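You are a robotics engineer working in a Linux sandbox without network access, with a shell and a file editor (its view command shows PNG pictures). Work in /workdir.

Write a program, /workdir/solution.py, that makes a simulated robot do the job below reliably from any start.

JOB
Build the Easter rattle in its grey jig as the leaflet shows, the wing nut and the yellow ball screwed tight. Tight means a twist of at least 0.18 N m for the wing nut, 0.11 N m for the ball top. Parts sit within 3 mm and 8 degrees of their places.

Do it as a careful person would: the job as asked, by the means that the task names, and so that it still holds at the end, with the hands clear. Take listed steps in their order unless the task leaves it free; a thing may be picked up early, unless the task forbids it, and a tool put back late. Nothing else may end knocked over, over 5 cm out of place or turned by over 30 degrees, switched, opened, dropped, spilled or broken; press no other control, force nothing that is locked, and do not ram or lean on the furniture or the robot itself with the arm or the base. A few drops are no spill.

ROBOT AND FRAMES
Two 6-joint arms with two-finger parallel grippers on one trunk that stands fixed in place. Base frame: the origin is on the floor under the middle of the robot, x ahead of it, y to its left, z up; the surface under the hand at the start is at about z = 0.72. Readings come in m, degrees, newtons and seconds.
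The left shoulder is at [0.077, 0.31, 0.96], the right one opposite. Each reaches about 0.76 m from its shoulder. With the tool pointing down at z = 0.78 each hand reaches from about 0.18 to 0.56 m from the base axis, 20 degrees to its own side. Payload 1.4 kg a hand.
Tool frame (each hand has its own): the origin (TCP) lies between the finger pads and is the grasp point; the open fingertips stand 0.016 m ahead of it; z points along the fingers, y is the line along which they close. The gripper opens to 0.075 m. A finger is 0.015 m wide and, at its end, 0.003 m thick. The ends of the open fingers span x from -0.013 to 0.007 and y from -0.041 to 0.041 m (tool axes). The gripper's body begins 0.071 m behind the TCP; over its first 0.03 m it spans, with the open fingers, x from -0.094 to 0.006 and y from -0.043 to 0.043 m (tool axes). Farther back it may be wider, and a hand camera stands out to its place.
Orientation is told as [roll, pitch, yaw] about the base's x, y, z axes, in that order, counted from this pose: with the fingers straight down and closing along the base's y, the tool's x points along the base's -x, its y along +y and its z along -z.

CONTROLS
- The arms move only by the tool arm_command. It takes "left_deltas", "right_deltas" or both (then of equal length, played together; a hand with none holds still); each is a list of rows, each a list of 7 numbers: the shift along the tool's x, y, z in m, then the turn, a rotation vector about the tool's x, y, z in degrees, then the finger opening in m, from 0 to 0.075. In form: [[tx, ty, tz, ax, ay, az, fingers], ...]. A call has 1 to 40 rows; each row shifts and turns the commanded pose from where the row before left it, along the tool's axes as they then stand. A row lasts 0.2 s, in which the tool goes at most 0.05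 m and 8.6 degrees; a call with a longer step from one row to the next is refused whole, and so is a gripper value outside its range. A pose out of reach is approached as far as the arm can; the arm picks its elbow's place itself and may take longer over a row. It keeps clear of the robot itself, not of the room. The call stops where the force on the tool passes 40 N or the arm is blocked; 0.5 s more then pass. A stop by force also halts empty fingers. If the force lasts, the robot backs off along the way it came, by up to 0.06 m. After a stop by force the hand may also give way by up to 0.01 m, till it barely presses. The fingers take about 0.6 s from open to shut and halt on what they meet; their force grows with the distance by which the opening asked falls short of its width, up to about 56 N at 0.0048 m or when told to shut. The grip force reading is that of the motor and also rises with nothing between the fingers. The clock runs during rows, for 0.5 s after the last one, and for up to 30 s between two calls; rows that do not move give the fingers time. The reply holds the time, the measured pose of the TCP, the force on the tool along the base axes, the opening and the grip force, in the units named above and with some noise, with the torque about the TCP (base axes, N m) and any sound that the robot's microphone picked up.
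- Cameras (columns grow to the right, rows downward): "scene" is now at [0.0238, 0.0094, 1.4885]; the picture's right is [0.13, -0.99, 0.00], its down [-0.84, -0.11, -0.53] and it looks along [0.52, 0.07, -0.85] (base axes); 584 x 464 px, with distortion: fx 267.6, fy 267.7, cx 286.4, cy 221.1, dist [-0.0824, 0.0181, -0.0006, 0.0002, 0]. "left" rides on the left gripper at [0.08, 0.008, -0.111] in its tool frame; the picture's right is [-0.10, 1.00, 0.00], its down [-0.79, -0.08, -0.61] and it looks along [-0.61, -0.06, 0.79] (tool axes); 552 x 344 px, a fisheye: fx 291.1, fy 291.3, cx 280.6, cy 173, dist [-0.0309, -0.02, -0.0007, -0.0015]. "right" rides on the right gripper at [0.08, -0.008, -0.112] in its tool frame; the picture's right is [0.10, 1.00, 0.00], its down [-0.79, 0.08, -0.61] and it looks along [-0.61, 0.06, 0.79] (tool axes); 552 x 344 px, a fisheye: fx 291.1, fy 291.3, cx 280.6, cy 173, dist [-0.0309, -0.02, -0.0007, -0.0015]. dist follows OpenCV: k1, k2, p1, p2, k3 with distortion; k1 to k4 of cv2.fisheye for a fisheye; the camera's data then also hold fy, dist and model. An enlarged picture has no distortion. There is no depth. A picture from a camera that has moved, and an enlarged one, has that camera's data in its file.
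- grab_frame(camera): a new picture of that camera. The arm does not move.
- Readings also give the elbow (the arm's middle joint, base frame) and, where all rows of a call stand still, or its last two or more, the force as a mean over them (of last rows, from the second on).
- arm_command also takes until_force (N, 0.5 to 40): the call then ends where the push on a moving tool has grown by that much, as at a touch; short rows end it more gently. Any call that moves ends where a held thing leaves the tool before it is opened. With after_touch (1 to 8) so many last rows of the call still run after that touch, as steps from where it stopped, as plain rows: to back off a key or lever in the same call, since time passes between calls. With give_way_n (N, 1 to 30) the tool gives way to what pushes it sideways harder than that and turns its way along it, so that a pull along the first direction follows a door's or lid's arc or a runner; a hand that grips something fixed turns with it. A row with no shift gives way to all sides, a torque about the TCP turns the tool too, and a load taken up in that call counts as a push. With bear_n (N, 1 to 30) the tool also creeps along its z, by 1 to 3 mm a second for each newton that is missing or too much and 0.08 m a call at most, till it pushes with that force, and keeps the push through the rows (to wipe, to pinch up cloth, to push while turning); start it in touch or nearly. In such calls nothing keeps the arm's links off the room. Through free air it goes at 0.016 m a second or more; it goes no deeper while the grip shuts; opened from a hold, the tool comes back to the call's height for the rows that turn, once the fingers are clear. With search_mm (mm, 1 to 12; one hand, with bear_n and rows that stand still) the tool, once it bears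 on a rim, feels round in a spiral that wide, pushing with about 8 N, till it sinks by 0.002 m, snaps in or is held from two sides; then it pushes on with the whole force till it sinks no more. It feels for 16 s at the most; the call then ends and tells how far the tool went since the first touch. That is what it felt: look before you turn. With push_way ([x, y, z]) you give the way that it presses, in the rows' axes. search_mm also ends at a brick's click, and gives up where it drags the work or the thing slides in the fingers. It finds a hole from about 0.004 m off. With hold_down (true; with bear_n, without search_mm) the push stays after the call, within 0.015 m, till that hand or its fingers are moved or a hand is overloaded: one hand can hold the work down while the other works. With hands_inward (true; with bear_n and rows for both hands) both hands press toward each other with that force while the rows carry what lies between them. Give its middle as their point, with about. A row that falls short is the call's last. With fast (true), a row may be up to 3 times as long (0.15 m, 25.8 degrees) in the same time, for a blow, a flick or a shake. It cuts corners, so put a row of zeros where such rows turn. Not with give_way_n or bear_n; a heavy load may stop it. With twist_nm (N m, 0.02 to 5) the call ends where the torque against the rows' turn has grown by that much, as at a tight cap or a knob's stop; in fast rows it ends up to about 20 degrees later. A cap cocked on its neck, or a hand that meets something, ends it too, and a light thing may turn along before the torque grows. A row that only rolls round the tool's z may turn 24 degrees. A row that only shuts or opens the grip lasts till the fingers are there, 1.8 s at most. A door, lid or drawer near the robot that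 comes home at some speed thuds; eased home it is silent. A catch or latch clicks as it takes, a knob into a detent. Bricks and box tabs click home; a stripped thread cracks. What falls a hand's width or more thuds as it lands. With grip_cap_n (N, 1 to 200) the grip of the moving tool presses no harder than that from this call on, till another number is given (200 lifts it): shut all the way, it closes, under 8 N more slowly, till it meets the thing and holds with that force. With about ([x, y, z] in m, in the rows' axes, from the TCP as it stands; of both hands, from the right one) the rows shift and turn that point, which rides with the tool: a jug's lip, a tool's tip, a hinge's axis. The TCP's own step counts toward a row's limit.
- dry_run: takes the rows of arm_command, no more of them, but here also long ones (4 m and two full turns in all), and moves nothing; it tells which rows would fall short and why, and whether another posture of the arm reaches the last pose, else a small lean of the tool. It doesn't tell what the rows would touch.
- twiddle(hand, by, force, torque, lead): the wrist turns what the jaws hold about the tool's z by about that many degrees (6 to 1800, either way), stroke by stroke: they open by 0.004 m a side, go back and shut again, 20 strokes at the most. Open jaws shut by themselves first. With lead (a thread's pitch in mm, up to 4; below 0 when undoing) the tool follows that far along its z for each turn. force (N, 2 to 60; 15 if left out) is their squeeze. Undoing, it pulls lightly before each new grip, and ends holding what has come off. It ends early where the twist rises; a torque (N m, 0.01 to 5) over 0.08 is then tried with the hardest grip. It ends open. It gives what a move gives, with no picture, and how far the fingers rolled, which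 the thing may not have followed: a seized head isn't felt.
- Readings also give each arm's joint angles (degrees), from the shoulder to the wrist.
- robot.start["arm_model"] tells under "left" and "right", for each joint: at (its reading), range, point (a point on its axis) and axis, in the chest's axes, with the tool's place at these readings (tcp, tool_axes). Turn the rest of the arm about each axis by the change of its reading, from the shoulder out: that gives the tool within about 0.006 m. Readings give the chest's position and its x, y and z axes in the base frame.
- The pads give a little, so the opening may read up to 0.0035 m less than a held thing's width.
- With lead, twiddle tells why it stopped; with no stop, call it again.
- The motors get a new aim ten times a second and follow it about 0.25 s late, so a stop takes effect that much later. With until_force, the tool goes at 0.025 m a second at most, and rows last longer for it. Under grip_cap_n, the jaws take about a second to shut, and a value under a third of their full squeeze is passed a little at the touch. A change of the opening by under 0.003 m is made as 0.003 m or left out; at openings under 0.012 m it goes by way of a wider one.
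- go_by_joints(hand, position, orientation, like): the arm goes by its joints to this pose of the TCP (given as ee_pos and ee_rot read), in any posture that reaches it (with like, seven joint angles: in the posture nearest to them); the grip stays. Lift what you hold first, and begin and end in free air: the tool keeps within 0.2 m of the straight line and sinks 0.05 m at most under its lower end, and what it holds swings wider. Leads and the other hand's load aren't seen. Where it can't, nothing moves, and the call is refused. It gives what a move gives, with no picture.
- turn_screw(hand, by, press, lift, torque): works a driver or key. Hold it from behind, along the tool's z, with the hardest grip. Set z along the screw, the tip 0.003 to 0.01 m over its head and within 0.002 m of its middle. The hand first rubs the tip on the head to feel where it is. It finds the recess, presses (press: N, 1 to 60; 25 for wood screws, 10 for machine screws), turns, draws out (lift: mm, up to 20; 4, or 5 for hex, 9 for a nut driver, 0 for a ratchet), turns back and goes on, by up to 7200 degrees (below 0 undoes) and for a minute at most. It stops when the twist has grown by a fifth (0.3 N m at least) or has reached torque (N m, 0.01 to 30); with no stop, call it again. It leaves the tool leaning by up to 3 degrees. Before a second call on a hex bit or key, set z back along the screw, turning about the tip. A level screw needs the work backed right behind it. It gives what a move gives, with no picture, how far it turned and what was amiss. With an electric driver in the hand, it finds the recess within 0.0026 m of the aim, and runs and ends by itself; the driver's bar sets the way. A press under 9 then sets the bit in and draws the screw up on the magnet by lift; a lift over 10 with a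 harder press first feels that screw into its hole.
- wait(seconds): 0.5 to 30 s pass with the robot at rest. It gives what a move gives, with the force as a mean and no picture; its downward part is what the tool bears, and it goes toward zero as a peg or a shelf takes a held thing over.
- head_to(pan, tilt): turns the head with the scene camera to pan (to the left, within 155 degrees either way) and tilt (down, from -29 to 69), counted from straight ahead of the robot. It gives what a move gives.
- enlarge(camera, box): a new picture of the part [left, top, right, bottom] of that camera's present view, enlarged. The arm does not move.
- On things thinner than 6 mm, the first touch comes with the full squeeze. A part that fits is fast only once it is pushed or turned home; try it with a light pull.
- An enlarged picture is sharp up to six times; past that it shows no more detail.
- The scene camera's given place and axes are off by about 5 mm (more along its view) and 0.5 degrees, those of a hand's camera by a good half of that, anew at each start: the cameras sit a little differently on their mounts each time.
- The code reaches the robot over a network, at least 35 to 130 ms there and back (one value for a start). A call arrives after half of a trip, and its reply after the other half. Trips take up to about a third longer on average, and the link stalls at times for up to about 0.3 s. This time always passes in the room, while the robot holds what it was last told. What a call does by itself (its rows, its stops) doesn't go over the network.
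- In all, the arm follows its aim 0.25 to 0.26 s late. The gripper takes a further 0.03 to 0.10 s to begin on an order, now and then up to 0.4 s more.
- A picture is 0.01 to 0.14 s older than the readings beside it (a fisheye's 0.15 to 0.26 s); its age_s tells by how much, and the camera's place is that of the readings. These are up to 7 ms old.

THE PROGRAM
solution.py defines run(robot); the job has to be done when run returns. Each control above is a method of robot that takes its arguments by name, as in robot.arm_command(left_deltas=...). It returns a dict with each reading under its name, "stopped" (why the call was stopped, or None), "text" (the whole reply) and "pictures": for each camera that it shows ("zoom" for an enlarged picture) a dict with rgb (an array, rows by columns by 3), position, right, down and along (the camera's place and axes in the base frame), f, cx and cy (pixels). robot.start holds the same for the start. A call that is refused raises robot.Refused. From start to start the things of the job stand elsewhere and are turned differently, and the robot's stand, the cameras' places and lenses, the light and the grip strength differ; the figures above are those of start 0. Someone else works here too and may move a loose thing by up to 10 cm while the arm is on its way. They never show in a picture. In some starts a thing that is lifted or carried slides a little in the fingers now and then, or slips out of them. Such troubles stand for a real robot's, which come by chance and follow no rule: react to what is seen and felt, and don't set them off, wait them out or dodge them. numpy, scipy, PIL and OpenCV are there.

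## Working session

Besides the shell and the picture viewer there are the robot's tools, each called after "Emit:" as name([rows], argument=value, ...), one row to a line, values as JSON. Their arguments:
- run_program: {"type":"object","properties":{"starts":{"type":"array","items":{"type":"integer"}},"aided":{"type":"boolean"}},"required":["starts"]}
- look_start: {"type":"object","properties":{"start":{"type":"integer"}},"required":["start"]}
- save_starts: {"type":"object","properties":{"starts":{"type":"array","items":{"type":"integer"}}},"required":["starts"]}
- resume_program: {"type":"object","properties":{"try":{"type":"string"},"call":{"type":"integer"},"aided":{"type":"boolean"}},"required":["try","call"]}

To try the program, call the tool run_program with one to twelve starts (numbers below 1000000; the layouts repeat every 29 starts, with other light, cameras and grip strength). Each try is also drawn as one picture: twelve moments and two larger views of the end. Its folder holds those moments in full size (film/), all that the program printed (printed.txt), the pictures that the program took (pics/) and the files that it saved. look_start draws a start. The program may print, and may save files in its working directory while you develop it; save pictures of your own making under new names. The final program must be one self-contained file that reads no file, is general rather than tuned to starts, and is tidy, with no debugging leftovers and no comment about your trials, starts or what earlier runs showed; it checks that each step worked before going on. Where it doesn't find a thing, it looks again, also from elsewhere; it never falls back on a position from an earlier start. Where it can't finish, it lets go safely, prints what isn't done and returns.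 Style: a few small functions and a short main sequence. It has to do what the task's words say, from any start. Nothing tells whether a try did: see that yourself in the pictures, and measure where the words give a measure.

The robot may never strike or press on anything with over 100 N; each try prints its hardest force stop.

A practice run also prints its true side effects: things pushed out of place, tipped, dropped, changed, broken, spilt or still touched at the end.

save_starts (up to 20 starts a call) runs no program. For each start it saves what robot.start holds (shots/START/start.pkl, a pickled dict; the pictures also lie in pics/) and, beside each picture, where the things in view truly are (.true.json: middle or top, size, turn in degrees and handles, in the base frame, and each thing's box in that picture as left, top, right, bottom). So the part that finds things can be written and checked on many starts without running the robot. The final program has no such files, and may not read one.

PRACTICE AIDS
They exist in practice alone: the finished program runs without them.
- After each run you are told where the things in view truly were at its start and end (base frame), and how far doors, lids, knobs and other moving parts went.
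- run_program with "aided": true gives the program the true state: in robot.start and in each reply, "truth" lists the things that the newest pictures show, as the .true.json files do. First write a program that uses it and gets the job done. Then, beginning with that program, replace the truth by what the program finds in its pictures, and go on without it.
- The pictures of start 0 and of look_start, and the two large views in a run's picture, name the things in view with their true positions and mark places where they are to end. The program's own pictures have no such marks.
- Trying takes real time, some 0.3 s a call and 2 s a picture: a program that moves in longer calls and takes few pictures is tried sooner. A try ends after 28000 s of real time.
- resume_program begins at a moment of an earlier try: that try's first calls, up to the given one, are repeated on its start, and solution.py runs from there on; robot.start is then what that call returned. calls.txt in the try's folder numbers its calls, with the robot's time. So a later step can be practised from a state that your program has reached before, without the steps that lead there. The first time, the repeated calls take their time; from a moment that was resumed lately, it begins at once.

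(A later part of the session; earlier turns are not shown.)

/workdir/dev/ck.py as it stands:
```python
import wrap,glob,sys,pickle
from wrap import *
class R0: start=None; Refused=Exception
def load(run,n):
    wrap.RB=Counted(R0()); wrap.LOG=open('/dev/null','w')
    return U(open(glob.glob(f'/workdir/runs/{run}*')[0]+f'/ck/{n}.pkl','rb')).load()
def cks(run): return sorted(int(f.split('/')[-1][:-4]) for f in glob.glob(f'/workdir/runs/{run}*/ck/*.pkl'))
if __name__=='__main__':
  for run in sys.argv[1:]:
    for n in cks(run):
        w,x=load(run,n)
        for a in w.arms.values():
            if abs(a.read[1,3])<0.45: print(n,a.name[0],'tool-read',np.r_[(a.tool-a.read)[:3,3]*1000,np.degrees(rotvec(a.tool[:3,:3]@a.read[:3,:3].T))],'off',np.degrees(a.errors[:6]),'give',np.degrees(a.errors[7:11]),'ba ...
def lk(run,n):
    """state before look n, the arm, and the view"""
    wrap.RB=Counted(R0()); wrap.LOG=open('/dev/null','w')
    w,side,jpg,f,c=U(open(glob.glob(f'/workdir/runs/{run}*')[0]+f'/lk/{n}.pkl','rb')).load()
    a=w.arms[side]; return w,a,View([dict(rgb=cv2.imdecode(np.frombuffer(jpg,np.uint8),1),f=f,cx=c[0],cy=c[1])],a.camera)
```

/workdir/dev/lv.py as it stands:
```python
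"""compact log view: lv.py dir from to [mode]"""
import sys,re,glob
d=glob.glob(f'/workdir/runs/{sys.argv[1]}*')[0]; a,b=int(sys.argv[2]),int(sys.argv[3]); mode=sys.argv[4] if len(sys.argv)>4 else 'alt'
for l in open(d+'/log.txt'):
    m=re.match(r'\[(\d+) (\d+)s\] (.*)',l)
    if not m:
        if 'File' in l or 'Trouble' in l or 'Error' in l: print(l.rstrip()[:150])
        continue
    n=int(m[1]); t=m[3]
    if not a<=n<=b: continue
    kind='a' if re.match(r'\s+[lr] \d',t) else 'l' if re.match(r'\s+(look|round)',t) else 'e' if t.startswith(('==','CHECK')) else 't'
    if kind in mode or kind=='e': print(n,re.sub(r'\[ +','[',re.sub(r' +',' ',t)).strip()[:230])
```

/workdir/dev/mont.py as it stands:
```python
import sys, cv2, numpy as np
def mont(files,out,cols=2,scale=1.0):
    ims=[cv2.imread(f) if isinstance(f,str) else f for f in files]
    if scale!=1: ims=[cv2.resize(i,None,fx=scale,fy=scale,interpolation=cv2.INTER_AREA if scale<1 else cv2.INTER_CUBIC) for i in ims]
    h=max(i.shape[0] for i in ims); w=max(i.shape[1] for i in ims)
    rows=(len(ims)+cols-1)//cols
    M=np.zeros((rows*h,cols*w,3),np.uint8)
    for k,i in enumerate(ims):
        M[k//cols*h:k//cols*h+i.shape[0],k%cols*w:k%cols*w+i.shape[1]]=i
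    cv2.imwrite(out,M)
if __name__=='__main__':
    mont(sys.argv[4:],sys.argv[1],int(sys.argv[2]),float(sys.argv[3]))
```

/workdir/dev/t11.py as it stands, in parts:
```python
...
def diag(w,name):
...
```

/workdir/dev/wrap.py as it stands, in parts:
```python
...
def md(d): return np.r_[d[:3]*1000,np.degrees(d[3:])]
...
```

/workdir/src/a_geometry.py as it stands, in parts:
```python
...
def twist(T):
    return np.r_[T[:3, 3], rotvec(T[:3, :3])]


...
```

```bash
cd /workdir/dev; python lv.py 028_start8 1389 1450 alt | grep -v CHECK | cut -c1-170
```

```text
1389 lookH f1285 jig 0.71 0.1/0.0; block 0.51 0.4/0.3; plain 0.58 0.2/0.2
1389 inspect nut 1.9 0.6 [0.3 -0. -1.9 -1.8 1.1 -0. ]
1390 l 1 at [556.4 59.8 870.7] lead [-2. -0.9 -3.4 0.5 0.5 -0.1] F [-2.6 1.6 0.4] M [-4. 2. -5.] w50.2 g0
1391 l 1 at [555.4 59.2 868.5] lead [-2.5 -1.1 -3.5 0.4 0.4 -0.1] F [-3.3 4. -0.2] M [-3. -1. -9.] w50.2 g0
1392 l 0 at [555.1 59.3 868.2] lead [-2.2 -1.2 -3.2 0.1 0.5 -0.1] F [-5.7 4.3 -0.3] M [1. 3. -1.] w12.5 g51
1393 l 2 at [554.2 63. 866.7] lead [0.6 -2.4 -0.4 -1. 0.2 -0.3] F [-0.4 -0.6 1.5] M [11. 12. 7.] w11.6 g51
1394 l 2 at [553.8 65.3 865. ] lead [1.1 -3.5 1.3 -1.1 -0.2 -0.4] F [1.8 -0.8 0.4] M [9. 14. 7.] w11.6 g51
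1395 l 2 at [554.2 67.6 863.2] lead [1.1 -4.5 3.1 -1.1 -0.1 -0.8] F [-5.9 3.2 0.3] M [7. -2. 7.] w11.6 g50
1396 l 2 at [554.7 69.1 863.3] lead [1.4 -4.8 3.1 -1.2 -0.3 -0.9] F [4.8 -1.6 -1. ] M [8. 10. 7.] w11.6 g51
1397 l 2 at [556.4 70.9 863.2] lead [0.6 -5.9 3.2 -1.1 -0. -1.2] F [-2. 0.5 -0.9] M [9. -6. 7.] w11.6 g51
1398 l 2 at [559.2 72.2 862.8] lead [-1. -6.6 3.5 -1.4 -0.2 -1.3] F [-3.8 0.3 -1.5] M [11. -5. 2.] w11.6 g52
1399 l 1 at [560.2 73. 862.9] lead [-1.5 -7.2 3.5 -1.5 0.2 -1.2] F [7.4 -0.5 -0.3] M [19. 3. 12.] w11.6 g51
1400 l 0 at [560.3 70.7 865.2] lead [-1.6 -5. 1.1 -1.1 0.2 -0.9] F [-1. 0.2 -0.3] M [11. -3. 7.] w49.8 g0
1401 l 13 at [556.2 61.2 870.9] lead [-1.9 -1.9 -3.8 0.4 0.7 -0. ] F [-1.1 0.7 -0.8] M [-2. 1. 0.] w49.8 g0
1402 look f1056 block 0.46 1.2/1.0; plain 0.39 0.4/0.4; nut 0.64 0.8/14.0
1403 lookH f1297 jig 0.74 0.0/0.0; block 0.47 0.4/0.5; plain 0.63 0.2/0.1
1403 inspect nut 1.3 0.5 [0.2 -0.1 -1.3 -1.9 1.1 0. ]
1404 l 1 at [558.4 65.1 870. ] lead [-1.5 0.4 -3.2 0. 0.5 -0.3] F [-2.8 -0.4 0.4] M [0. 0. 3.] w49.8 g0
1405 l 1 at [558.8 65.7 869.9] lead [-2.8 0.2 -5.3 -0. 0.6 -0.4] F [0.1 -0.1 0.3] M [1. 2. 1.] w49.8 g0
1406 l 1 at [556.5 66.1 865.6] lead [-1.7 -0.3 -3.2 -0.1 0.3 -0.4] F [0.3 0.5 -0.3] M [3. 5. -2.] w49.8 g0
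1407 l 0 at [559.2 66.8 866.3] lead [-4.5 -1. -3.9 -0.1 1. -0.3] F [2.7 -1.5 0.3] M [-1. 4. 4.] w4.0 g50
1408 l 0 at [557.2 67.1 863.2] lead [-2.5 -1.3 -0.7 -0.1 0.6 -0.4] F [1.2 -0.9 -1.1] M [0. 1. -1.] w50.5 g0
1409 l 13 at [556.3 61.4 870.8] lead [-2.1 -2.6 -4. 0.3 0.8 0.2] F [-2.2 1.8 -0.1] M [2. -1. -4.] w50.5 g0
1410 look f1072 block 0.49 1.3/1.7; painted 0.57 0.5/0.8; plain 0.37 0.7/0.2; nut 0.64 1.9/2.3
1411 lookH f1297 jig 0.73 0.1/0.0; block 0.40 0.6/0.6; plain 0.62 0.1/0.2
1411 inspect nut 2.0 1.3 [0.1 0.8 -2. -2.1 1.4 0. ]
1412 l 1 at [558. 65.5 871.1] lead [-1.3 -0.5 -3.8 -0. 0.7 -0.1] F [-4.6 0.9 -0.1] M [4. -7. 2.] w50.5 g0
1413 l 1 at [558.3 65.2 869.4] lead [-2.5 -0.6 -4.9 -0.1 0.8 -0.2] F [0.8 -1.1 0.6] M [2. -1. 1.] w50.5 g0
1414 l 1 at [556.4 65.5 865.6] lead [-1.6 -1. -2.6 -0.1 0.5 -0.1] F [1.4 -0.7 0.2] M [3. 2. 3.] w50.5 g0
1415 l 0 at [559. 68.5 865.9] lead [-4.3 -3.9 -2.8 -0.3 1.1 -0.5] F [-7.3 2.6 0.6] M [8. 1. 5.] w2.3 g51
1416 l 0 at [559.1 69.2 865.2] lead [-4.4 -4.6 -2.1 -0.4 1. -0.5] F [0.5 0.3 0.6] M [4. -1. 0.] w50.2 g0
1417 l 13 at [556. 60.7 871. ] lead [-2.1 -1.5 -3.8 0.3 0.6 -0.3] F [1.8 -0.7 1. ] M [-5. 2. -5.] w50.2 g0
1418 look f1071 block 0.55 1.7/0.9; plain! 0.23 0.4/0.4; nut 0.63 1.4/3.6
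1419 lookH f1297 jig 0.72 0.0/0.0; block 0.35 0.7/0.7; painted 0.55 2.4/0.9; plain 0.61 0.1/0.1
1419 inspect nut 2.1 0.9 [0.2 0.1 -2.1 -2.3 1.9 0. ]
1420 l 1 at [554.6 59.4 871.7] lead [-1.2 -1.7 -3.4 0.2 0.5 -0.2] F [-9.8 7.7 -1.5] M [-3. -6. -7.] w50.2 g0
1421 l 1 at [553.8 57.5 870.4] lead [-1.1 -1.1 -4.5 0.2 0.5 -0.2] F [-1.5 2.2 0.1] M [-1. 3. -6.] w50.2 g0
1422 l 1 at [554.5 57.2 870.3] lead [-2. -0.7 -5.8 0.3 0.7 -0.2] F [-0.2 -0.9 0.6] M [1. 3. -1.] w50.2 g0
1423 l 1 at [553.9 57.6 867.9] lead [-2.1 -0.9 -4.9 0.3 0.6 -0.2] F [-0.3 0. 1.1] M [2. 7. -5.] w50.2 g0
1424 l 0 at [554.6 56.5 867.9] lead [-2.9 0.2 -4.9 0.5 0.9 0. ] F [-0.7 1. 1.3] M [2. 11. -1.] w32.0 g51
1425 l 2 at [553.1 60.8 865.8] lead [0.5 -3. 0.2 -1. 0.1 -0.5] F [2.6 -1.7 0.9] M [7. 14. 5.] w32.0 g51
1426 l 2 at [552.2 62.9 863.7] lead [1. -3.7 2.3 -1.2 -0.1 -0.4] F [0.6 -0.3 0. ] M [22. 4. 5.] w32.0 g51
1427 l 2 at [551.9 65.5 862.3] lead [1. -4.9 3.8 -1.4 -0.2 -0.6] F [1.7 -1.5 0.4] M [22. 1. 3.] w32.0 g51
1428 l 2 at [552.5 67.7 862.2] lead [0.7 -5.7 3.8 -1.5 -0.4 -1. ] F [-0.7 0. 0.3] M [13. 0. 7.] w32.0 g51
1429 l 2 at [552.4 69.4 863.2] lead [1.4 -5.9 2.9 -1.3 -0.4 -1.4] F [-4.1 1.5 -1. ] M [6. -4. 11.] w32.0 g51
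1430 l 2 at [554.1 71.8 863.4] lead [0.6 -7.3 2.7 -1.7 -0.4 -1.3] F [1.7 -0.4 -1.1] M [10. -5. 10.] w32.0 g51
1431 l 2 at [552.6 72.5 861.9] lead [3.2 -7. 4.4 -2. -0.9 -1.2] F [-3.2 0.4 -1. ] M [9. -2. 5.] w32.0 g51
1432 l 0 at [555.7 69. 864.9] lead [0.1 -3.7 1.1 -0.7 -0.3 -0.7] F [1.3 -0.2 0.8] M [11. 8. 8.] w50.2 g0
1433 l 13 at [555.5 60.9 871.5] lead [-2.6 -2.1 -3.6 0.2 0.5 -0.2] F [-1.4 1.5 -0.6] M [0. -4. 1.] w50.2 g0
1434 look f1234 block 0.50 4.9/1.8; painted 0.60 0.6/0.5; plain 0.36 0.8/1.4; nut* 0.68(0.60) 5.5/4.0
1435 lookH f1297 jig 0.66 0.1/0.0; block 0.47 0.4/0.6; plain 0.76 0.2/1.0
1435 inspect nut 1.8 4.9 [4.5 -0.6 -1.8 -1.9 -3.3 0.1]
1436 l 1 at [550.5 61.3 867.9] lead [-3.8 -1.7 0.7 0.2 0.5 -0.2] F [1.8 -0.8 -0.2] M [-6. -2. -8.] w50.2 g0
1437 l 1 at [547.8 59.8 868.3] lead [-3.7 -1.5 0.7 0.2 0.3 -0.2] F [2.6 -1.2 0.3] M [2. 0. -4.] w50.2 g0
1438 l 0 at [547. 60.4 867.9] lead [-2.8 -2.1 1.2 0.1 0.1 -0.2] F [0.2 1.4 0.6] M [5. -4. -1.] w12.5 g51
1439 l 2 at [548.2 64.2 865.1] lead [-1.3 -2.2 0.8 -0.3 0.1 -0.9] F [4.8 -2. 0.8] M [-1. 6. 4.] w12.5 g51
1440 l 2 at [547.7 66.1 863. ] lead [-0.6 -2.7 2.9 -0.5 -0.2 -1.1] F [2.9 -1.1 0.3] M [1. 10. 6.] w12.5 g51
1441 l 2 at [547.4 68.1 861.8] lead [0.6 -3.5 4.1 -0.3 -0.6 -1. ] F [2.8 -0.7 -0.2] M [-4. -2. 6.] w12.5 g51
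1442 l 2 at [544.4 69.7 861.2] lead [4.6 -3.9 4.9 -0.8 -1. -1.1] F [-3.4 -0.1 0.2] M [-3. -1. 6.] w12.5 g51
1443 l 2 at [545.4 71.1 859.8] lead [4.8 -4.6 6.3 -0.9 -1.4 -0.9] F [-3.1 0.5 -0.2] M [0. 3. 9.] w12.5 g51
1444 l 2 at [547.9 72.1 859.7] lead [3.8 -5.3 6.4 -1.3 -1.3 -0.9] F [-1.1 0.4 -0.3] M [-1. 3. 2.] w12.5 g51
1445 l 1 at [547.7 72.5 859.8] lead [4. -5.6 6.3 -1.3 -1.1 -1.2] F [-2.4 1.6 -0.6] M [3. 1. 6.] w12.5 g51
1446 l 0 at [552.1 70.1 864.8] lead [-0.3 -3.3 1.1 -1. -0.3 -0.7] F [0.2 -0.2 -0.1] M [5. 3. 5.] w49.8 g0
1447 l 13 at [554.4 60.2 872.1] lead [-2.9 -1.3 -3.9 0.1 0.6 -0. ] F [2.9 -1.6 0. ] M [2. 6. -4.] w49.8 g0
1448 look f1041 block 0.64 4.5/1.5; painted 0.34 0.3/0.5; plain! 0.25 0.6/0.5; nut* 0.54(0.46) 9.8/7.1
1449 lookH f1285 jig 0.69 0.0/0.1; block! 0.21 2.9/0.2; plain 0.58 1.5/1.8; nut!* 0.20(0.01) 21.4/19.7
1449 inspect nut 6.6 5.4 [4.8 2.1 -6.6 0.5 -1.7 0. ]
1450 l 1 at [546.1 57.8 870.8] lead [-2.8 -1.4 1.1 -0.2 0.2 -0.3] F [1.3 -0.3 -1. ] M [4. -8. 7.] w49.8 g0
```

```bash
cd /workdir/dev; cat > t22.py <<'EOF'
import pickle,numpy as np
from numpy.linalg import inv
np.set_printoptions(precision=2,suppress=True,linewidth=200)
O=pickle.load(open('/tmp/t21_1.pkl','rb'))+pickle.load(open('/tmp/t21_2.pkl','rb'))
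def sc(st):
    J,m,n=st; J=np.float64(J)
    W=np.diag(np.r_[[1/.002**2]*3,[1/.035**2]*3])
    h=(J@inv(J.T@J+W*20)*J).sum(1)
    g=(n@inv(n.T@n+2*np.eye(2))*n).sum(1)
    A=n.T@n+3*np.eye(2); B=n.T@(n*m[:,None])+3*np.eye(2)*m.mean()
    e=np.sort(np.linalg.eigvals(inv(A)@B).real)
    return np.array([m.mean(),h@m/h.sum(),g@m/g.sum(),e[0],np.sqrt(e.prod())])
for name in ('handle','plain','cog','block','reed','painted','nut','ball'):
  for ph in ('pick','thread_on','inspect'):
    T=np.array([sc(o[6]) for o in O if o[3]==name==o[4] and o[2].rstrip('R')==ph])
    F=np.array([sc(f[2]) for o in O if o[3]==name==o[4] and o[2].rstrip('R')==ph for f in o[7]])
    if len(T)>2 and len(F): print(f'{name:8}{ph[:6]:7}{len(T):3} true p10',np.percentile(T,10,axis=0),'p50',np.median(T,0),f'| {len(F):3} false p75',np.percentile(F,75,axis=0),'p97',np.percentile(F,97,axis=0))
for k in ('jig','handle','plain','cog','block','painted'):
    T=np.array([sc(o[6]) for o in O if o[4]==k!=o[3]]); print(f'{k:8}beside {len(T):3} p10',np.percentile(T,10,axis=0),'p50',np.median(T,0))
EOF
python t22.py
```

```text
handle  pick    28 true p10 [0.52 0.58 0.49 0.35 0.48] p50 [0.67 0.64 0.62 0.45 0.59] |  40 false p75 [0.29 0.29 0.29 0.2  0.28] p97 [0.39 0.38 0.42 0.34 0.41]
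handle  thread  26 true p10 [0.52 0.51 0.47 0.28 0.44] p50 [0.56 0.55 0.51 0.34 0.48] |  45 false p75 [0.27 0.27 0.28 0.22 0.27] p97 [0.35 0.38 0.37 0.29 0.35]
handle  inspec  16 true p10 [0.63 0.63 0.61 0.44 0.6 ] p50 [0.67 0.65 0.64 0.53 0.63] |  22 false p75 [0.23 0.25 0.26 0.2  0.23] p97 [0.36 0.32 0.35 0.28 0.34]
plain   pick    28 true p10 [0.54 0.52 0.53 0.39 0.49] p50 [0.82 0.81 0.78 0.7  0.78] |  39 false p75 [0.46 0.44 0.34 0.14 0.25] p97 [0.71 0.69 0.57 0.38 0.54]
plain   thread  26 true p10 [0.56 0.59 0.55 0.45 0.55] p50 [0.65 0.65 0.64 0.61 0.64] |  46 false p75 [0.38 0.36 0.37 0.23 0.33] p97 [0.54 0.5  0.44 0.32 0.43]
plain   inspec  16 true p10 [0.61 0.61 0.6  0.56 0.6 ] p50 [0.75 0.7  0.73 0.66 0.72] |  26 false p75 [0.31 0.29 0.3  0.2  0.29] p97 [0.51 0.48 0.46 0.37 0.45]
cog     pick    28 true p10 [0.72 0.72 0.73 0.69 0.73] p50 [0.8  0.8  0.81 0.78 0.81] |  34 false p75 [0.09 0.08 0.09 0.04 0.06] p97 [0.24 0.21 0.21 0.13 0.19]
cog     thread  26 true p10 [0.67 0.68 0.67 0.64 0.67] p50 [0.73 0.73 0.73 0.71 0.73] |  31 false p75 [0.23 0.22 0.22 0.18 0.22] p97 [0.38 0.47 0.43 0.27 0.38]
cog     inspec  16 true p10 [0.71 0.69 0.68 0.61 0.68] p50 [0.78 0.77 0.77 0.71 0.76] |  23 false p75 [0.2  0.18 0.18 0.11 0.17] p97 [0.46 0.44 0.45 0.43 0.45]
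block   pick    28 true p10 [0.77 0.75 0.72 0.68 0.72] p50 [0.85 0.84 0.86 0.83 0.86] |  45 false p75 [0.26 0.25 0.24 0.14 0.18] p97 [0.39 0.37 0.35 0.29 0.34]
block   thread  26 true p10 [0.7  0.68 0.69 0.62 0.69] p50 [0.78 0.77 0.75 0.71 0.75] |  44 false p75 [0.42 0.38 0.37 0.25 0.35] p97 [0.66 0.68 0.7  0.62 0.69]
block   inspec  16 true p10 [0.75 0.74 0.75 0.7  0.75] p50 [0.84 0.85 0.85 0.82 0.85] |  22 false p75 [0.42 0.4  0.34 0.26 0.3 ] p97 [0.54 0.51 0.48 0.39 0.47]
reed    pick    28 true p10 [0.76 0.52 0.56 0.4  0.57] p50 [0.86 0.72 0.75 0.7  0.79] |  47 false p75 [0.8  0.58 0.55 0.48 0.62] p97 [0.97 0.72 0.71 0.7  0.82]
reed    thread  23 true p10 [0.68 0.56 0.55 0.48 0.61] p50 [0.76 0.66 0.68 0.62 0.69] |  44 false p75 [0.56 0.5  0.48 0.39 0.48] p97 [0.7  0.68 0.69 0.56 0.65]
reed    inspec  16 true p10 [0.47 0.54 0.61 0.41 0.54] p50 [0.78 0.68 0.66 0.63 0.69] |  29 false p75 [0.73 0.52 0.48 0.37 0.53] p97 [0.82 0.68 0.76 0.73 0.78]
painted pick    28 true p10 [0.78 0.68 0.64 0.45 0.61] p50 [0.86 0.83 0.81 0.76 0.81] |  51 false p75 [0.63 0.46 0.49 0.32 0.44] p97 [0.76 0.65 0.64 0.47 0.62]
painted thread  26 true p10 [0.77 0.77 0.78 0.69 0.77] p50 [0.87 0.84 0.84 0.77 0.84] |  45 false p75 [0.57 0.45 0.54 0.38 0.49] p97 [0.74 0.69 0.67 0.5  0.65]
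painted inspec  12 true p10 [0.5  0.44 0.5  0.4  0.49] p50 [0.9  0.82 0.86 0.79 0.86] |  18 false p75 [0.73 0.65 0.59 0.33 0.51] p97 [0.84 0.7  0.66 0.41 0.6 ]
nut     pick    28 true p10 [0.69 0.67 0.69 0.66 0.69] p50 [0.78 0.77 0.78 0.75 0.78] |  29 false p75 [0.11 0.14 0.11 0.07 0.09] p97 [0.21 0.22 0.21 0.17 0.18]
nut     thread  26 true p10 [0.55 0.5  0.56 0.51 0.55] p50 [0.77 0.74 0.76 0.72 0.76] |  26 false p75 [0.23 0.22 0.22 0.16 0.21] p97 [0.5  0.47 0.45 0.33 0.42]
nut     inspec  10 true p10 [0.76 0.74 0.75 0.72 0.75] p50 [0.78 0.77 0.78 0.75 0.78] |   5 false p75 [0.19 0.21 0.19 0.13 0.16] p97 [0.55 0.57 0.56 0.51 0.56]
ball    pick     8 true p10 [0.88 0.89 0.88 0.86 0.88] p50 [0.91 0.91 0.91 0.89 0.91] |   9 false p75 [0.34 0.35 0.34 0.23 0.32] p97 [0.52 0.46 0.48 0.41 0.49]
jig     beside  66 p10 [0.69 0.66 0.67 0.52 0.67] p50 [0.8  0.78 0.76 0.72 0.76]
handle  beside  85 p10 [0.49 0.47 0.46 0.38 0.45] p50 [0.62 0.63 0.61 0.56 0.6 ]
plain   beside 146 p10 [0.34 0.38 0.34 0.24 0.31] p50 [0.79 0.77 0.75 0.68 0.76]
cog     beside  44 p10 [0.48 0.45 0.45 0.31 0.43] p50 [0.66 0.61 0.64 0.57 0.64]
block   beside  98 p10 [0.54 0.46 0.52 0.38 0.5 ] p50 [0.73 0.7  0.73 0.64 0.72]
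painted beside  41 p10 [0.29 0.26 0.29 0.19 0.29] p50 [0.85 0.85 0.84 0.82 0.84]
```

```bash
cd /workdir/dev; python lv.py 020_start7 0 2000 alt | grep -v CHECK | cut -c1-150 | sed -n 1,45p; echo; python lv.py 028_start8 1221 1256 alt | grep -v CHECK | cut -c1-150
```

```text
644 == screw nut
645 r 3 at [503.5 -39.2 908.9] lead [1.5 0.3 -1.5 0.1 -0.1 0. ] F [-3. -0.8 -1.6] M [-1. 0. -2.] w50.8 g0
646 r 8 at [503.9 -42.9 905.6] lead [0.9 -0.1 1.7 0.4 -0.3 0.2] F [2.5 1.2 0.1] M [0. -1. -3.] w50.8 g0
647 r 1 at [503.9 -42.9 905.6] lead [0.9 -0.1 1.7 0.4 -0.3 0.2] F [2.6 2. 0.8] M [2. 1. -1.] w50.8 g0
648 round fingers 0.60 0.1/0.1; jig 0.78 1.4/0.2; nut 0.55 0.2/0.1; rest 0.65 8.2/1.1
649 r 2 at [504. -44.7 883.8] lead [1. 0.9 1.2 -0.1 -0.5 0.4] F [-0.3 -1.1 -0.3] M [1. 2. 5.] w50.8 g0
650 look f874 block 0.78 1.3/0.7; painted 0.83 0.9/0.2; plain 0.82 0.2/0.1; nut 0.60 0.5/0.1
651 r 1 at [506. -43.4 868.2] lead [-0.7 1.3 -3.1 -0.3 0.1 0.3] F [0.7 0. 0.1] M [2. -3. 3.] w50.8 g0
652 look f836 block 0.80 0.7/0.2; painted 0.81 0.7/0.5; plain 0.79 0.9/0.5; nut 0.58 1.8/1.1
652 stroke nut 1.9 1 true [0.515, -0.045, 0.851] -15.0 0
653 r 1 at [505.9 -44. 866.3] lead [-1.1 0.5 -2.1 -0.3 0.3 0.2] F [0. 1.3 0.5] M [1. 6. -3.] w50.8 g0
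654 r 1 at [504.8 -44.4 863.8] lead [-0.7 1.2 -1. -0.2 0.2 0.1] F [1.7 1.7 1.2] M [-1. 1. 0.] w50.8 g0
655 r 0 at [504.7 -44.3 863.6] lead [-0.6 1.1 -0.8 -0.2 0.1 0.2] F [1.6 0.9 0.6] M [-1. 3. 4.] w32.0 g57
656 r 17 at [502.2 -37.6 864.9] lead [-0.3 -2.3 -3.4 -0.6 0. -0.8] F [4.4 3.2 1.2] M [0. 1. 7.] w32.0 g57 {'twist_nm': 0.17}
657 r 0 at [501. -38.8 862.3] lead [0.9 -1.1 -0.8 -0.2 -0.2 -0.2] F [-2.6 -1.4 0.3] M [4. 0. 2.] w50.0 g0
658 r 13 at [505.3 -40.9 865.4] lead [-0.2 -1.2 -1.4 0.1 0.4 0. ] F [-2.1 -0.6 0. ] M [-1. -3. 1.] w50.0 g0
659 look f909 block 0.81 2.2/0.5; painted 0.73 1.0/0.7; plain 0.80 0.9/0.5; nut 0.67 1.5/1.0
659 stroke nut 1.6 0 true [0.516, -0.044, 0.851] -105.0 0
660 r 1 at [505.8 -42.4 865.4] lead [-0.9 -0.8 -1.5 0.1 0.4 0.1] F [-1.3 -0.1 0.8] M [-4. 1. 1.] w50.0 g0
661 r 0 at [504.9 -42.3 864.9] lead [0. -0.9 -1. -0.2 0.2 0.1] F [2.3 1.4 2.1] M [-9. 1. -4.] w12.6 g57
662 r 17 at [501.2 -35.1 866. ] lead [2.5 -4.8 -3.1 -1.2 -0.1 -0.8] F [-0.2 0.9 1.9] M [13. -3. 7.] w11.9 g57 {'twist_nm': 0.17}
663 r 0 at [501.9 -36.4 865.9] lead [1.8 -3.4 -3. -1. -0.1 -0.5] F [-2.7 -0.7 0.7] M [8. 3. 3.] w49.7 g0
664 r 13 at [505.4 -41.3 864.3] lead [-0.3 -0.7 -0.6 -0. 0.2 0.1] F [2.2 0.3 0.9] M [-2. 0. -3.] w49.7 g0
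665 look f821 block 0.79 0.8/0.5; painted 0.82 0.6/0.1; plain 0.79 0.6/0.4; nut 0.61 1.1/19.6
665 stroke nut 1.1 -70 true [0.516, -0.044, 0.851] -174.0 0
666 r 1 at [503. -41.2 864.7] lead [-0.1 0.8 -1.1 -0.3 0.2 -0.1] F [-8.2 -4.9 -1. ] M [2. -4. 0.] w49.7 g0
667 r 0 at [502.5 -36.4 865.4] lead [0.3 -4. -1.8 -0.6 0.2 -0.4] F [0.8 0.8 0.7] M [12. 5. 3.] w12.6 g57
668 r 5 at [503.3 -35.6 865.1] lead [0.7 0. -1.7 -0.3 -0.1 -0.5] F [-5. -2.6 0. ] M [-4. -2. 7.] w12.6 g57 {'twist_nm': 0.17}
669 r 0 at [504.1 -35.6 865.2] lead [-0. 0. -1.8 0. -0. -0.5] F [-1.9 -1.4 0.2] M [3. 1. 11.] w49.7 g0
670 r 13 at [504.2 -41.4 865.5] lead [0.9 -0.6 -2. -0.2 0.2 0.1] F [-2.9 -1.1 0.2] M [-4. 1. 0.] w49.7 g0
671 look f824 block 0.83 0.9/1.0; painted 0.85 0.1/0.6; plain 0.76 1.0/0.4; nut 0.59 2.1/2.3
671 stroke nut 1.5 3 true [0.514, -0.044, 0.851] 167.0 0
672 r 1 at [504.4 -43.5 865.7] lead [0.4 0.1 -1.9 -0. 0.1 0.1] F [-0.4 -0.2 -0.1] M [-2. 1. -3.] w49.7 g0
673 r 0 at [504.6 -43.2 865.4] lead [0.2 -0.2 -1.6 -0.1 0.2 -0. ] F [2.3 1. 2.4] M [-7. 3. -2.] w32.0 g57
674 r 17 at [501. -35.8 866.8] lead [2. -4. -3.4 -0.2 -0.3 -3.1] F [-2.4 -1.7 -0.6] M [1. -1. 41.] w32.0 g57 {'twist_nm': 0.17}
675 r 1 at [501. -35.7 866.8] lead [1.9 -4.1 -3.4 -0.2 -0.3 -2. ] F [-3. -1.8 0.4] M [-2. -2. 24.] w32.0 g56
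675 tighten 92 89600.0 17.0 true [0.515, -0.044, 0.851] 78.0 1
676 r 1 at [500.9 -35.5 866.7] lead [2. -4.2 -3.3 -0.3 -0.4 -2.7] F [-3.4 -1.7 -0.4] M [1. 1. 41.] w32.0 g57
676 tighten 94 90900.0 34.0 true [0.515, -0.044, 0.851] 77.0 1
677 r 0 at [502.5 -39. 864.2] lead [0.5 -0.7 -0.8 -0.1 -0.2 -0.6] F [-1. -1.6 0. ] M [0. 3. 2.] w50.0 g0
678 r 2 at [501.4 -39. 888.9] lead [1.1 -0. 5.1 0.2 -0.4 -0. ] F [-7.7 -5.1 -2.2] M [8. -1. -1.] w50.0 g0
678 == plan ball
678 == pick right ball 535
679 r 1 at [501.3 -39.2 906. ] lead [0.1 0.2 1.7 -0.1 0.1 -0.1] F [-0.6 0.4 -0.6] M [0. -3. 1.] w54.0 g0
680 r 17 at [560.2 -90.6 870.6] lead [-0. 0.1 0.2 0. -0.1 0. ] F [-1.1 0.1 0.4] M [-1. -4. 1.] w54.0 g0

1221 lookH f1284 jig 0.75 0.0/0.0; block! 0.20 2.2/0.2; plain 0.71 0.2/0.2
1221 inspect nut 7.1 1.0 [-0.6 -0.1 -7.1 -1. -1.8 -0. ]
1222 l 1 at [554.1 61.7 880.7] lead [-1.6 -1.7 -3.6 0. 0.6 -0.1] F [-3.3 0.8 0.1] M [1. 0. 0.] w50.2 g0
1223 l 1 at [554.2 60.6 879.8] lead [-2.8 -1.7 -5.1 0.1 0.7 -0.1] F [0.1 1. 0.2] M [2. -1. -2.] w50.2 g0
1224 l 1 at [553. 59.8 877.3] lead [-2.8 -1.5 -4.4 0.1 0.6 -0.1] F [-0.1 0. 0.3] M [8. 7. -2.] w50.2 g0
1225 l 0 at [553.1 60.3 875.3] lead [-2.8 -2. -2.4 0.1 0.7 -0.1] F [0.9 -0.7 0.5] M [-6. 3. -3.] w32.3 g51
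1226 l 12 at [556.8 71.2 875.4] lead [0.1 -4.6 -2.2 -0.4 -0. -1.2] F [-2.5 -0.8 -0.2] M [2. 3. 6.] w32.3 g51
1227 l 0 at [559. 70.2 876.1] lead [-2.1 -3.5 -3. -0.4 0.5 -0.7] F [-2.3 0.8 -0.6] M [5. 3. 2.] w50.2 g0
1228 l 13 at [554. 61.7 880.4] lead [-2. -1.9 -3.8 0. 0.5 -0.1] F [-2.5 2.2 -0.3] M [-4. 0. -4.] w50.2 g0
1229 look f1245 block 0.54 1.7/0.7; plain! 0.19 0.7/0.1; nut 0.69 1.1/4.5
1230 lookH f1284 jig 0.75 0.0/0.0; block! 0.25 1.3/0.2; plain 0.71 0.2/0.3
1230 inspect nut 7.3 0.8 [-0.4 -0.2 -7.3 -1.4 -1.7 0. ]
1231 l 1 at [554.4 61.2 880.8] lead [-2.5 -1.6 -3.4 0.1 0.8 -0. ] F [-3.9 2.9 -0.7] M [0. -3. -3.] w50.2 g0
1232 l 1 at [552.9 59.4 880. ] lead [-2.7 -0.9 -4.9 0.2 0.8 -0.1] F [0.3 0.1 0.4] M [-1. 5. -2.] w50.2 g0
1233 l 1 at [551.3 60.1 876.6] lead [-1.7 -1.5 -3.2 0.1 0.5 0. ] F [-0.3 -0.3 -0.1] M [5. 2. -3.] w50.2 g0
1234 l 0 at [551.5 59.9 876.7] lead [-1.9 -1.3 -3.3 0.1 0.6 -0. ] F [-1. 1.8 -0.6] M [-3. 2. -6.] w12.5 g51
1235 l 12 at [557.9 73.1 876.5] lead [-1.8 -5.4 -1.9 -0.6 0.3 -1.1] F [8.7 -1.3 0.2] M [14. 6. 11.] w12.5 g51
1236 l 0 at [557.5 72. 875.7] lead [-1.4 -4.3 -1.1 -0.7 0.2 -1. ] F [0.7 0.1 -0.9] M [2. -4. 1.] w49.8 g0
1237 l 13 at [553.4 61.4 880.4] lead [-1.9 -1.6 -3.9 0.1 0.8 -0.2] F [-2.4 2. 0. ] M [3. 1. -1.] w49.8 g0
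1238 look f1056 block 0.57 0.9/0.2; plain 0.39 2.6/1.3; nut 0.67 1.1/3.4
1239 lookH f1273 jig 0.75 0.0/0.0; block! 0.26 1.4/0.3; plain 0.70 0.4/0.6
1239 inspect nut 6.1 0.8 [0.1 0.5 -6.1 -0.8 -1.9 -0. ]
1240 l 1 at [553.5 61.5 878.9] lead [-2.5 -1.8 -2.5 0. 0.7 -0.6] F [6.6 -4.8 1.6] M [5. 5. 6.] w49.8 g0
1241 l 1 at [551.1 60.6 874.8] lead [-1.7 -2.3 -0.1 -0.2 0.3 -0.4] F [-0.1 0.1 -0.3] M [-1. 2. -4.] w49.8 g0
1242 l 0 at [551.2 60.5 875. ] lead [-1.8 -2.2 -0.3 -0.1 0.3 -0.3] F [-0.2 0.8 -0.7] M [-3. 0. 7.] w32.3 g51
1243 l 12 at [556.1 71.1 875.4] lead [-0. -4.6 -2.5 -0.6 0.1 -1.2] F [-3.3 1.3 -0.3] M [-6. 1. 5.] w32.3 g51
1244 l 0 at [556.9 69.8 876.3] lead [-0.8 -3.3 -3.4 0. 0.2 -0.7] F [-2.1 0.4 -0.8] M [5. 3. 1.] w50.2 g0
1245 l 13 at [553.1 61.8 879. ] lead [-1.8 -1.8 -3. 0.2 0.5 -0. ] F [-1.9 1.4 -0.2] M [0. 1. -3.] w50.2 g0
1246 look f1247 block 0.56 0.4/0.3; plain! 0.18 0.3/0.1; nut 0.69 0.6/3.5
1247 lookH f1273 jig 0.75 0.0/0.0; block! 0.28 3.0/0.8; plain 0.72 0.0/0.2
1247 inspect nut 6.0 0.7 [-0.2 0.2 -6. -0.9 -1.9 0. ]
1248 l 1 at [553.8 59.6 880. ] lead [-2.3 -0.3 -4.1 0.2 0.6 -0.3] F [2.7 -1.1 -0.8] M [-3. -1. -9.] w50.2 g0
1249 l 1 at [551.9 60.6 875.2] lead [-1.8 -1.6 -2.1 0.1 0.4 -0.3] F [0.8 -0.3 0.4] M [-3. 4. -4.] w50.2 g0
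1250 l 0 at [552.2 60.7 875.3] lead [-2.1 -1.7 -2.2 0.1 0.5 -0.4] F [-1.2 0.3 0.7] M [0. 4. 4.] w12.5 g52
1251 l 12 at [557.4 70.2 874.9] lead [-0.4 -4.1 -1.8 -0.8 0.3 -1.1] F [-10.5 3.8 0.4] M [-5. -5. 3.] w12.5 g52
1252 l 0 at [557.6 70.7 875.2] lead [-0.7 -4.6 -2.1 -0.9 0.2 -1.3] F [0.1 0. -0.1] M [-1. 1. 0.] w49.8 g0
1253 l 13 at [553.7 62.4 879.3] lead [-2.3 -2.6 -3.7 0.2 0.5 -0.1] F [-2.3 1.8 -0.6] M [-2. -3. -2.] w49.8 g0
1254 look f1042 block 0.56 0.9/0.2; plain 0.41 1.1/0.7; nut 0.66 1.3/2.9
1255 lookH f1285 jig 0.75 0.0/0.0; block! 0.25 2.0/0.4; plain 0.69 0.5/0.4
1255 inspect nut 4.8 0.6 [0.3 0.5 -4.8 -0.5 -1.8 -0. ]
1256 l 1 at [553.1 61.2 878.7] lead [-2.4 -1.9 -3.3 -0. 0.6 -0.4] F [-2.6 2.1 0. ] M [-3. 0. -1.] w49.8 g0
```

```bash
cd /workdir/runs; python ../dev/mont.py /tmp/m.png 3 0.9 028_start8/ov/1220.jpg 028_start8/ov/1388.jpg 028_start8/ov/1402.jpg 028_start8/ov/1418.jpg 028_start8/ov/1434.jpg 028_start8/ov/1435.jpg
```

```text
(no output)
```

View /tmp/m.png

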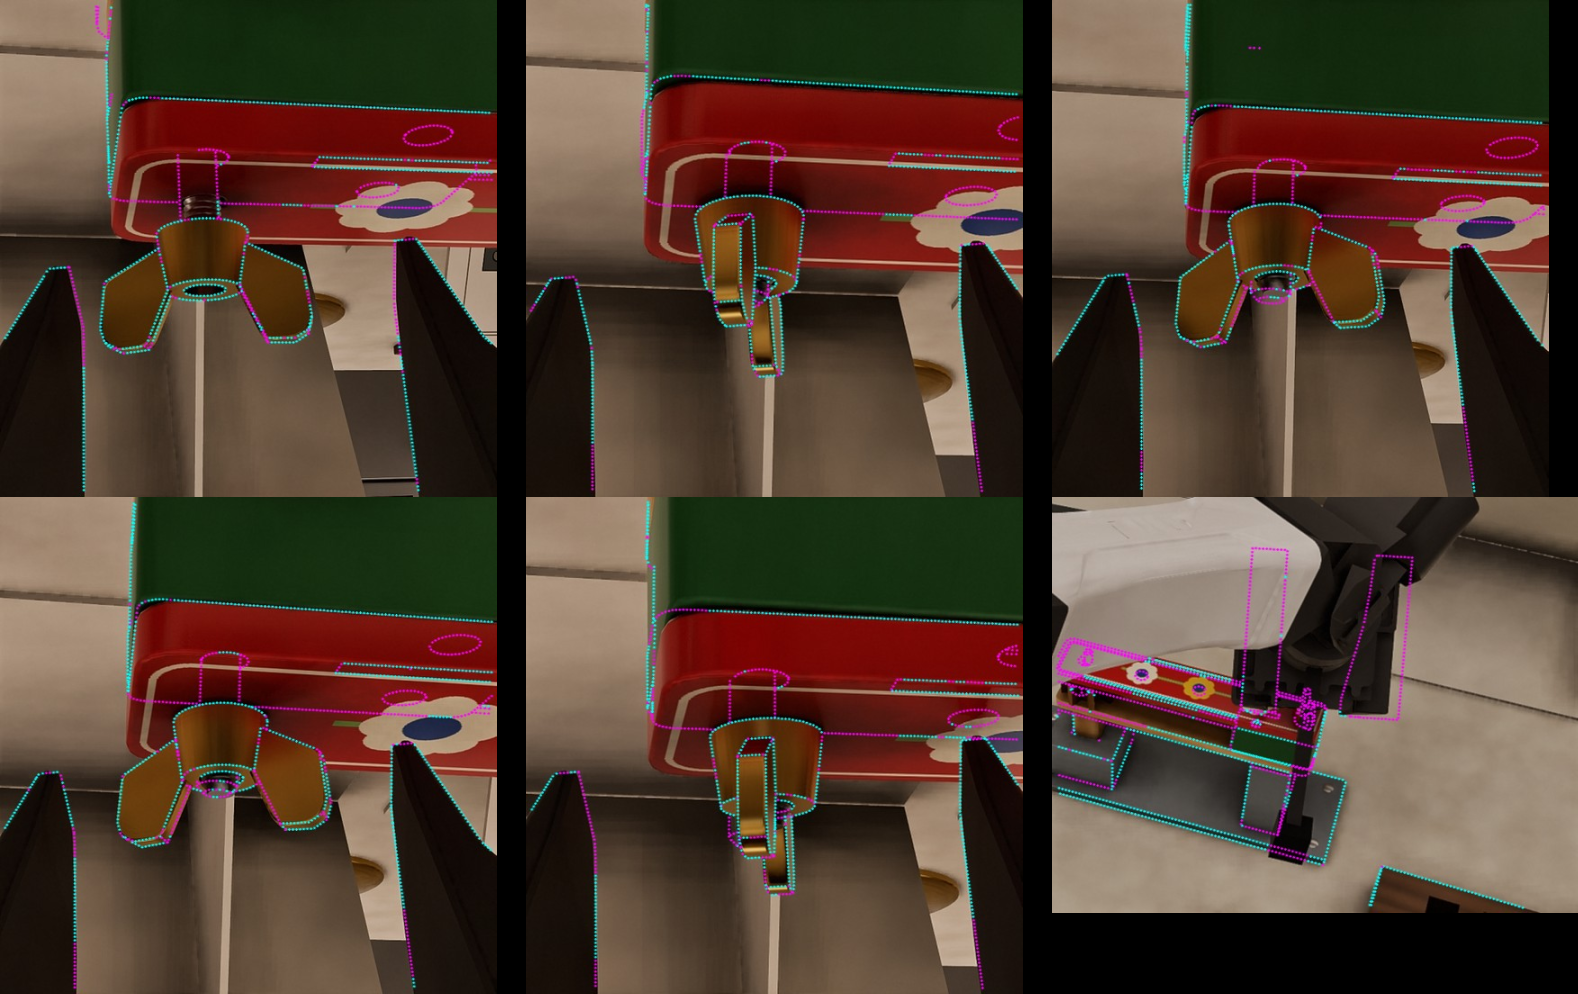

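```bash
cd /workdir/dev; python - <<'EOF'
from ck import *
for n in cks('028_start8'):
    if n<595 or n>1260: continue
    w,x=load('028_start8',n); J=w.things['jig'].T; P=w.belief.P
    print(n,*[f"{k} {md(twist(inv(J)@w.things[k].T))}" for k in ('plain','block','painted')],'sd',md(np.sqrt(abs(np.diag(P)[w.belief.rows[w.things['painted']]]))),'%.1e'%np.linalg.eigvalsh(P)[0])
EOF
python lv.py 028_start8 600 1200 l | grep -o "^[0-9]* look[H]*\|painted[^;]*" | paste -sd' ' | sed 's/ \([0-9]* look\)/\n\1/g' | grep painted | awk '{split($5,a,"/"); if (a[2]>2.5) print}' | head -20
```

```text
599 plain [-1.   1.2 78.7 -0.8  0.   0.4] block [-1.  -0.5 86.8 -1.7  0.4  1.3] painted [ -0.2   1.  112.5  -3.6  -0.1   0.3] sd [1.6 1.7 0.7 0.4 0.3 0.4] 5.8e-11
612 plain [-1.   1.2 78.6 -0.8  0.   0.4] block [-0.9 -0.5 86.8 -1.7  0.4  1.3] painted [ -0.2   1.2 112.2  -3.6  -0.1   0.3] sd [1.6 1.6 0.6 0.4 0.3 0.4] 5.8e-11
624 plain [-1.   1.2 78.6 -0.8  0.   0.4] block [-0.9 -0.5 86.8 -1.7  0.4  1.3] painted [ -0.2   1.1 112.4  -3.6  -0.1   0.4] sd [1.6 1.6 0.6 0.4 0.3 0.4] 5.8e-11
637 plain [-1.   1.2 78.6 -0.8  0.   0.4] block [-0.9 -0.5 86.8 -1.7  0.4  1.3] painted [ -0.2   1.1 112.3  -3.6  -0.1   0.4] sd [1.6 1.6 0.6 0.4 0.3 0.4] 5.8e-11
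795 plain [-1.4 -1.5 81.1 -1.4  0.1  0.6] block [-1.2  0.8 85.9 -1.2 -1.2 -0.1] painted [ -1.1  -1.1 114.2  -2.7   0.5   1.1] sd [1.6 1.6 0.7 0.3 0.3 0.4] 4.4e-11
832 plain [-1.4 -1.5 81.2 -1.3  0.1  0.6] block [-1.2  0.9 86.1 -1.1 -1.1 -0.2] painted [ -1.1  -0.9 114.1  -2.6   0.5   1.1] sd [1.6 1.6 0.7 0.3 0.3 0.4] 4.4e-11
871 plain [-3.1 -2.6 82.7 -1.7  0.8  1.1] block [-2.9  0.6 87.5 -0.8 -0.7 -0.1] painted [ -2.1  -0.1 113.4  -2.3   0.4   1. ] sd [1.6 1.6 0.8 0.3 0.4 0.4] 4.2e-11
885 plain [-3.1 -2.6 82.7 -1.7  0.8  1.1] block [-2.9  0.5 87.6 -0.8 -0.6 -0.1] painted [ -2.1  -0.  113.4  -2.3   0.5   1. ] sd [1.6 1.6 0.7 0.3 0.4 0.4] 4.2e-11
942 plain [-4.5  4.1 85.2  2.8  1.5  0.6] block [-4.1 -6.3 94.3 -3.3  2.   1.7] painted [ -1.5   2.5 111.8   4.    0.1   1.4] sd [1.6 1.5 0.8 0.4 0.4 0.4] 3.9e-11
956 plain [-4.5  3.7 85.8  2.8  1.5  0.5] block [-4.  -6.7 96.2 -3.3  2.2  1.5] painted [ -1.5   1.7 112.8   4.    0.2   1.5] sd [1.6 1.5 0.8 0.4 0.4 0.4] 3.9e-11
1114 plain [-1.9 -7.8 93.7 -4.1  0.2 -0.5] block [ -2.3 -19.7 115.8  -1.5   3.6   3.6] painted [ -1.3  -5.  120.3 -10.7   0.2   1.1] sd [1.5 1.6 0.9 0.4 0.5 0.6] 3.4e-11
1149 plain [-1.9 -7.  92.7 -4.3  0.1 -0.6] block [ -2.3 -18.4 114.4  -1.5   3.4   3.4] painted [ -1.3  -4.2 119.2 -10.8   0.1   1. ] sd [1.5 1.6 0.9 0.4 0.5 0.6] 3.4e-11
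1188 plain [-2.7 -9.2 91.2 -1.9  0.  -0.1] block [ -3.2 -10.5 108.   -2.6   1.4   1.3] painted [ -1.5  -1.  112.7  -5.8  -2.1  -2.1] sd [1.5 1.5 0.8 0.4 0.4 0.5] 3.2e-11
1198 plain [ -2.  -11.1  93.   -3.5   1.3   1. ] block [ -3.9 -10.3 105.7  -2.9   1.    1.1] painted [ -1.8  -2.4 114.   -6.   -1.2  -1. ] sd [1.5 1.5 0.8 0.5 0.4 0.4] 3.2e-11
1206 plain [ -1.7 -11.3  93.1  -4.2   0.9   0.8] block [ -3.9  -8.5 105.4  -2.7   1.2   0.3] painted [ -1.9  -3.6 114.6  -6.   -0.5  -0.2] sd [1.5 1.5 0.8 0.5 0.4 0.4] 3.2e-11
1214 plain [ -1.6 -11.4  92.7  -4.4   0.8   0.9] block [ -3.2  -9.  104.4  -2.5   0.8   0.7] painted [ -2.9  -3.8 114.8  -6.1  -0.5  -0.3] sd [1.5 1.5 0.8 0.6 0.4 0.5] 3.2e-11
1221 plain [ -1.4 -11.9  93.   -4.9   0.6   1. ] block [ -3.1  -8.8 105.8  -3.2   1.3   0.7] painted [ -3.   -3.7 113.7  -6.5  -0.3  -0.4] sd [1.5 1.6 0.8 0.6 0.4 0.6] 3.2e-11
1230 plain [ -1.5 -12.   93.5  -5.2   0.7   0.8] block [ -3.   -9.3 106.   -3.8   1.5   0.9] painted [ -2.9  -3.7 113.6  -6.5  -0.3  -0.4] sd [1.5 1.6 0.8 0.6 0.4 0.6] 3.2e-11
1239 plain [ -2.1 -13.4  95.4  -5.6   1.3   1.2] block [ -2.5  -9.  104.5  -4.    1.4   0.8] painted [ -2.7  -3.5 113.2  -6.6  -0.3  -0.5] sd [1.5 1.6 0.8 0.6 0.4 0.6] 3.2e-11
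1247 plain [ -2.1 -13.4  95.7  -6.    1.5   1.1] block [ -2.6  -9.1 104.4  -3.7   1.3   0.8] painted [ -2.7  -3.6 113.2  -6.6  -0.3  -0.5] sd [1.5 1.6 0.8 0.6 0.4 0.6] 3.2e-11
1255 plain [ -1.8 -14.1  96.1  -6.3   1.4   1.2] block [ -2.4  -9.1 103.3  -3.8   1.2   0.8] painted [ -2.7  -3.5 113.2  -6.6  -0.3  -0.5] sd [1.5 1.6 0.8 0.6 0.4 0.6] 3.2e-11
643 look painted 0.63 2.5/3.0
894 look painted 0.39 5.8/4.6
915 look painted! 0.07 1.5/3.2
1001 look painted! 0.09 3.7/2.6
1155 look painted 0.56 2.7/4.5
```

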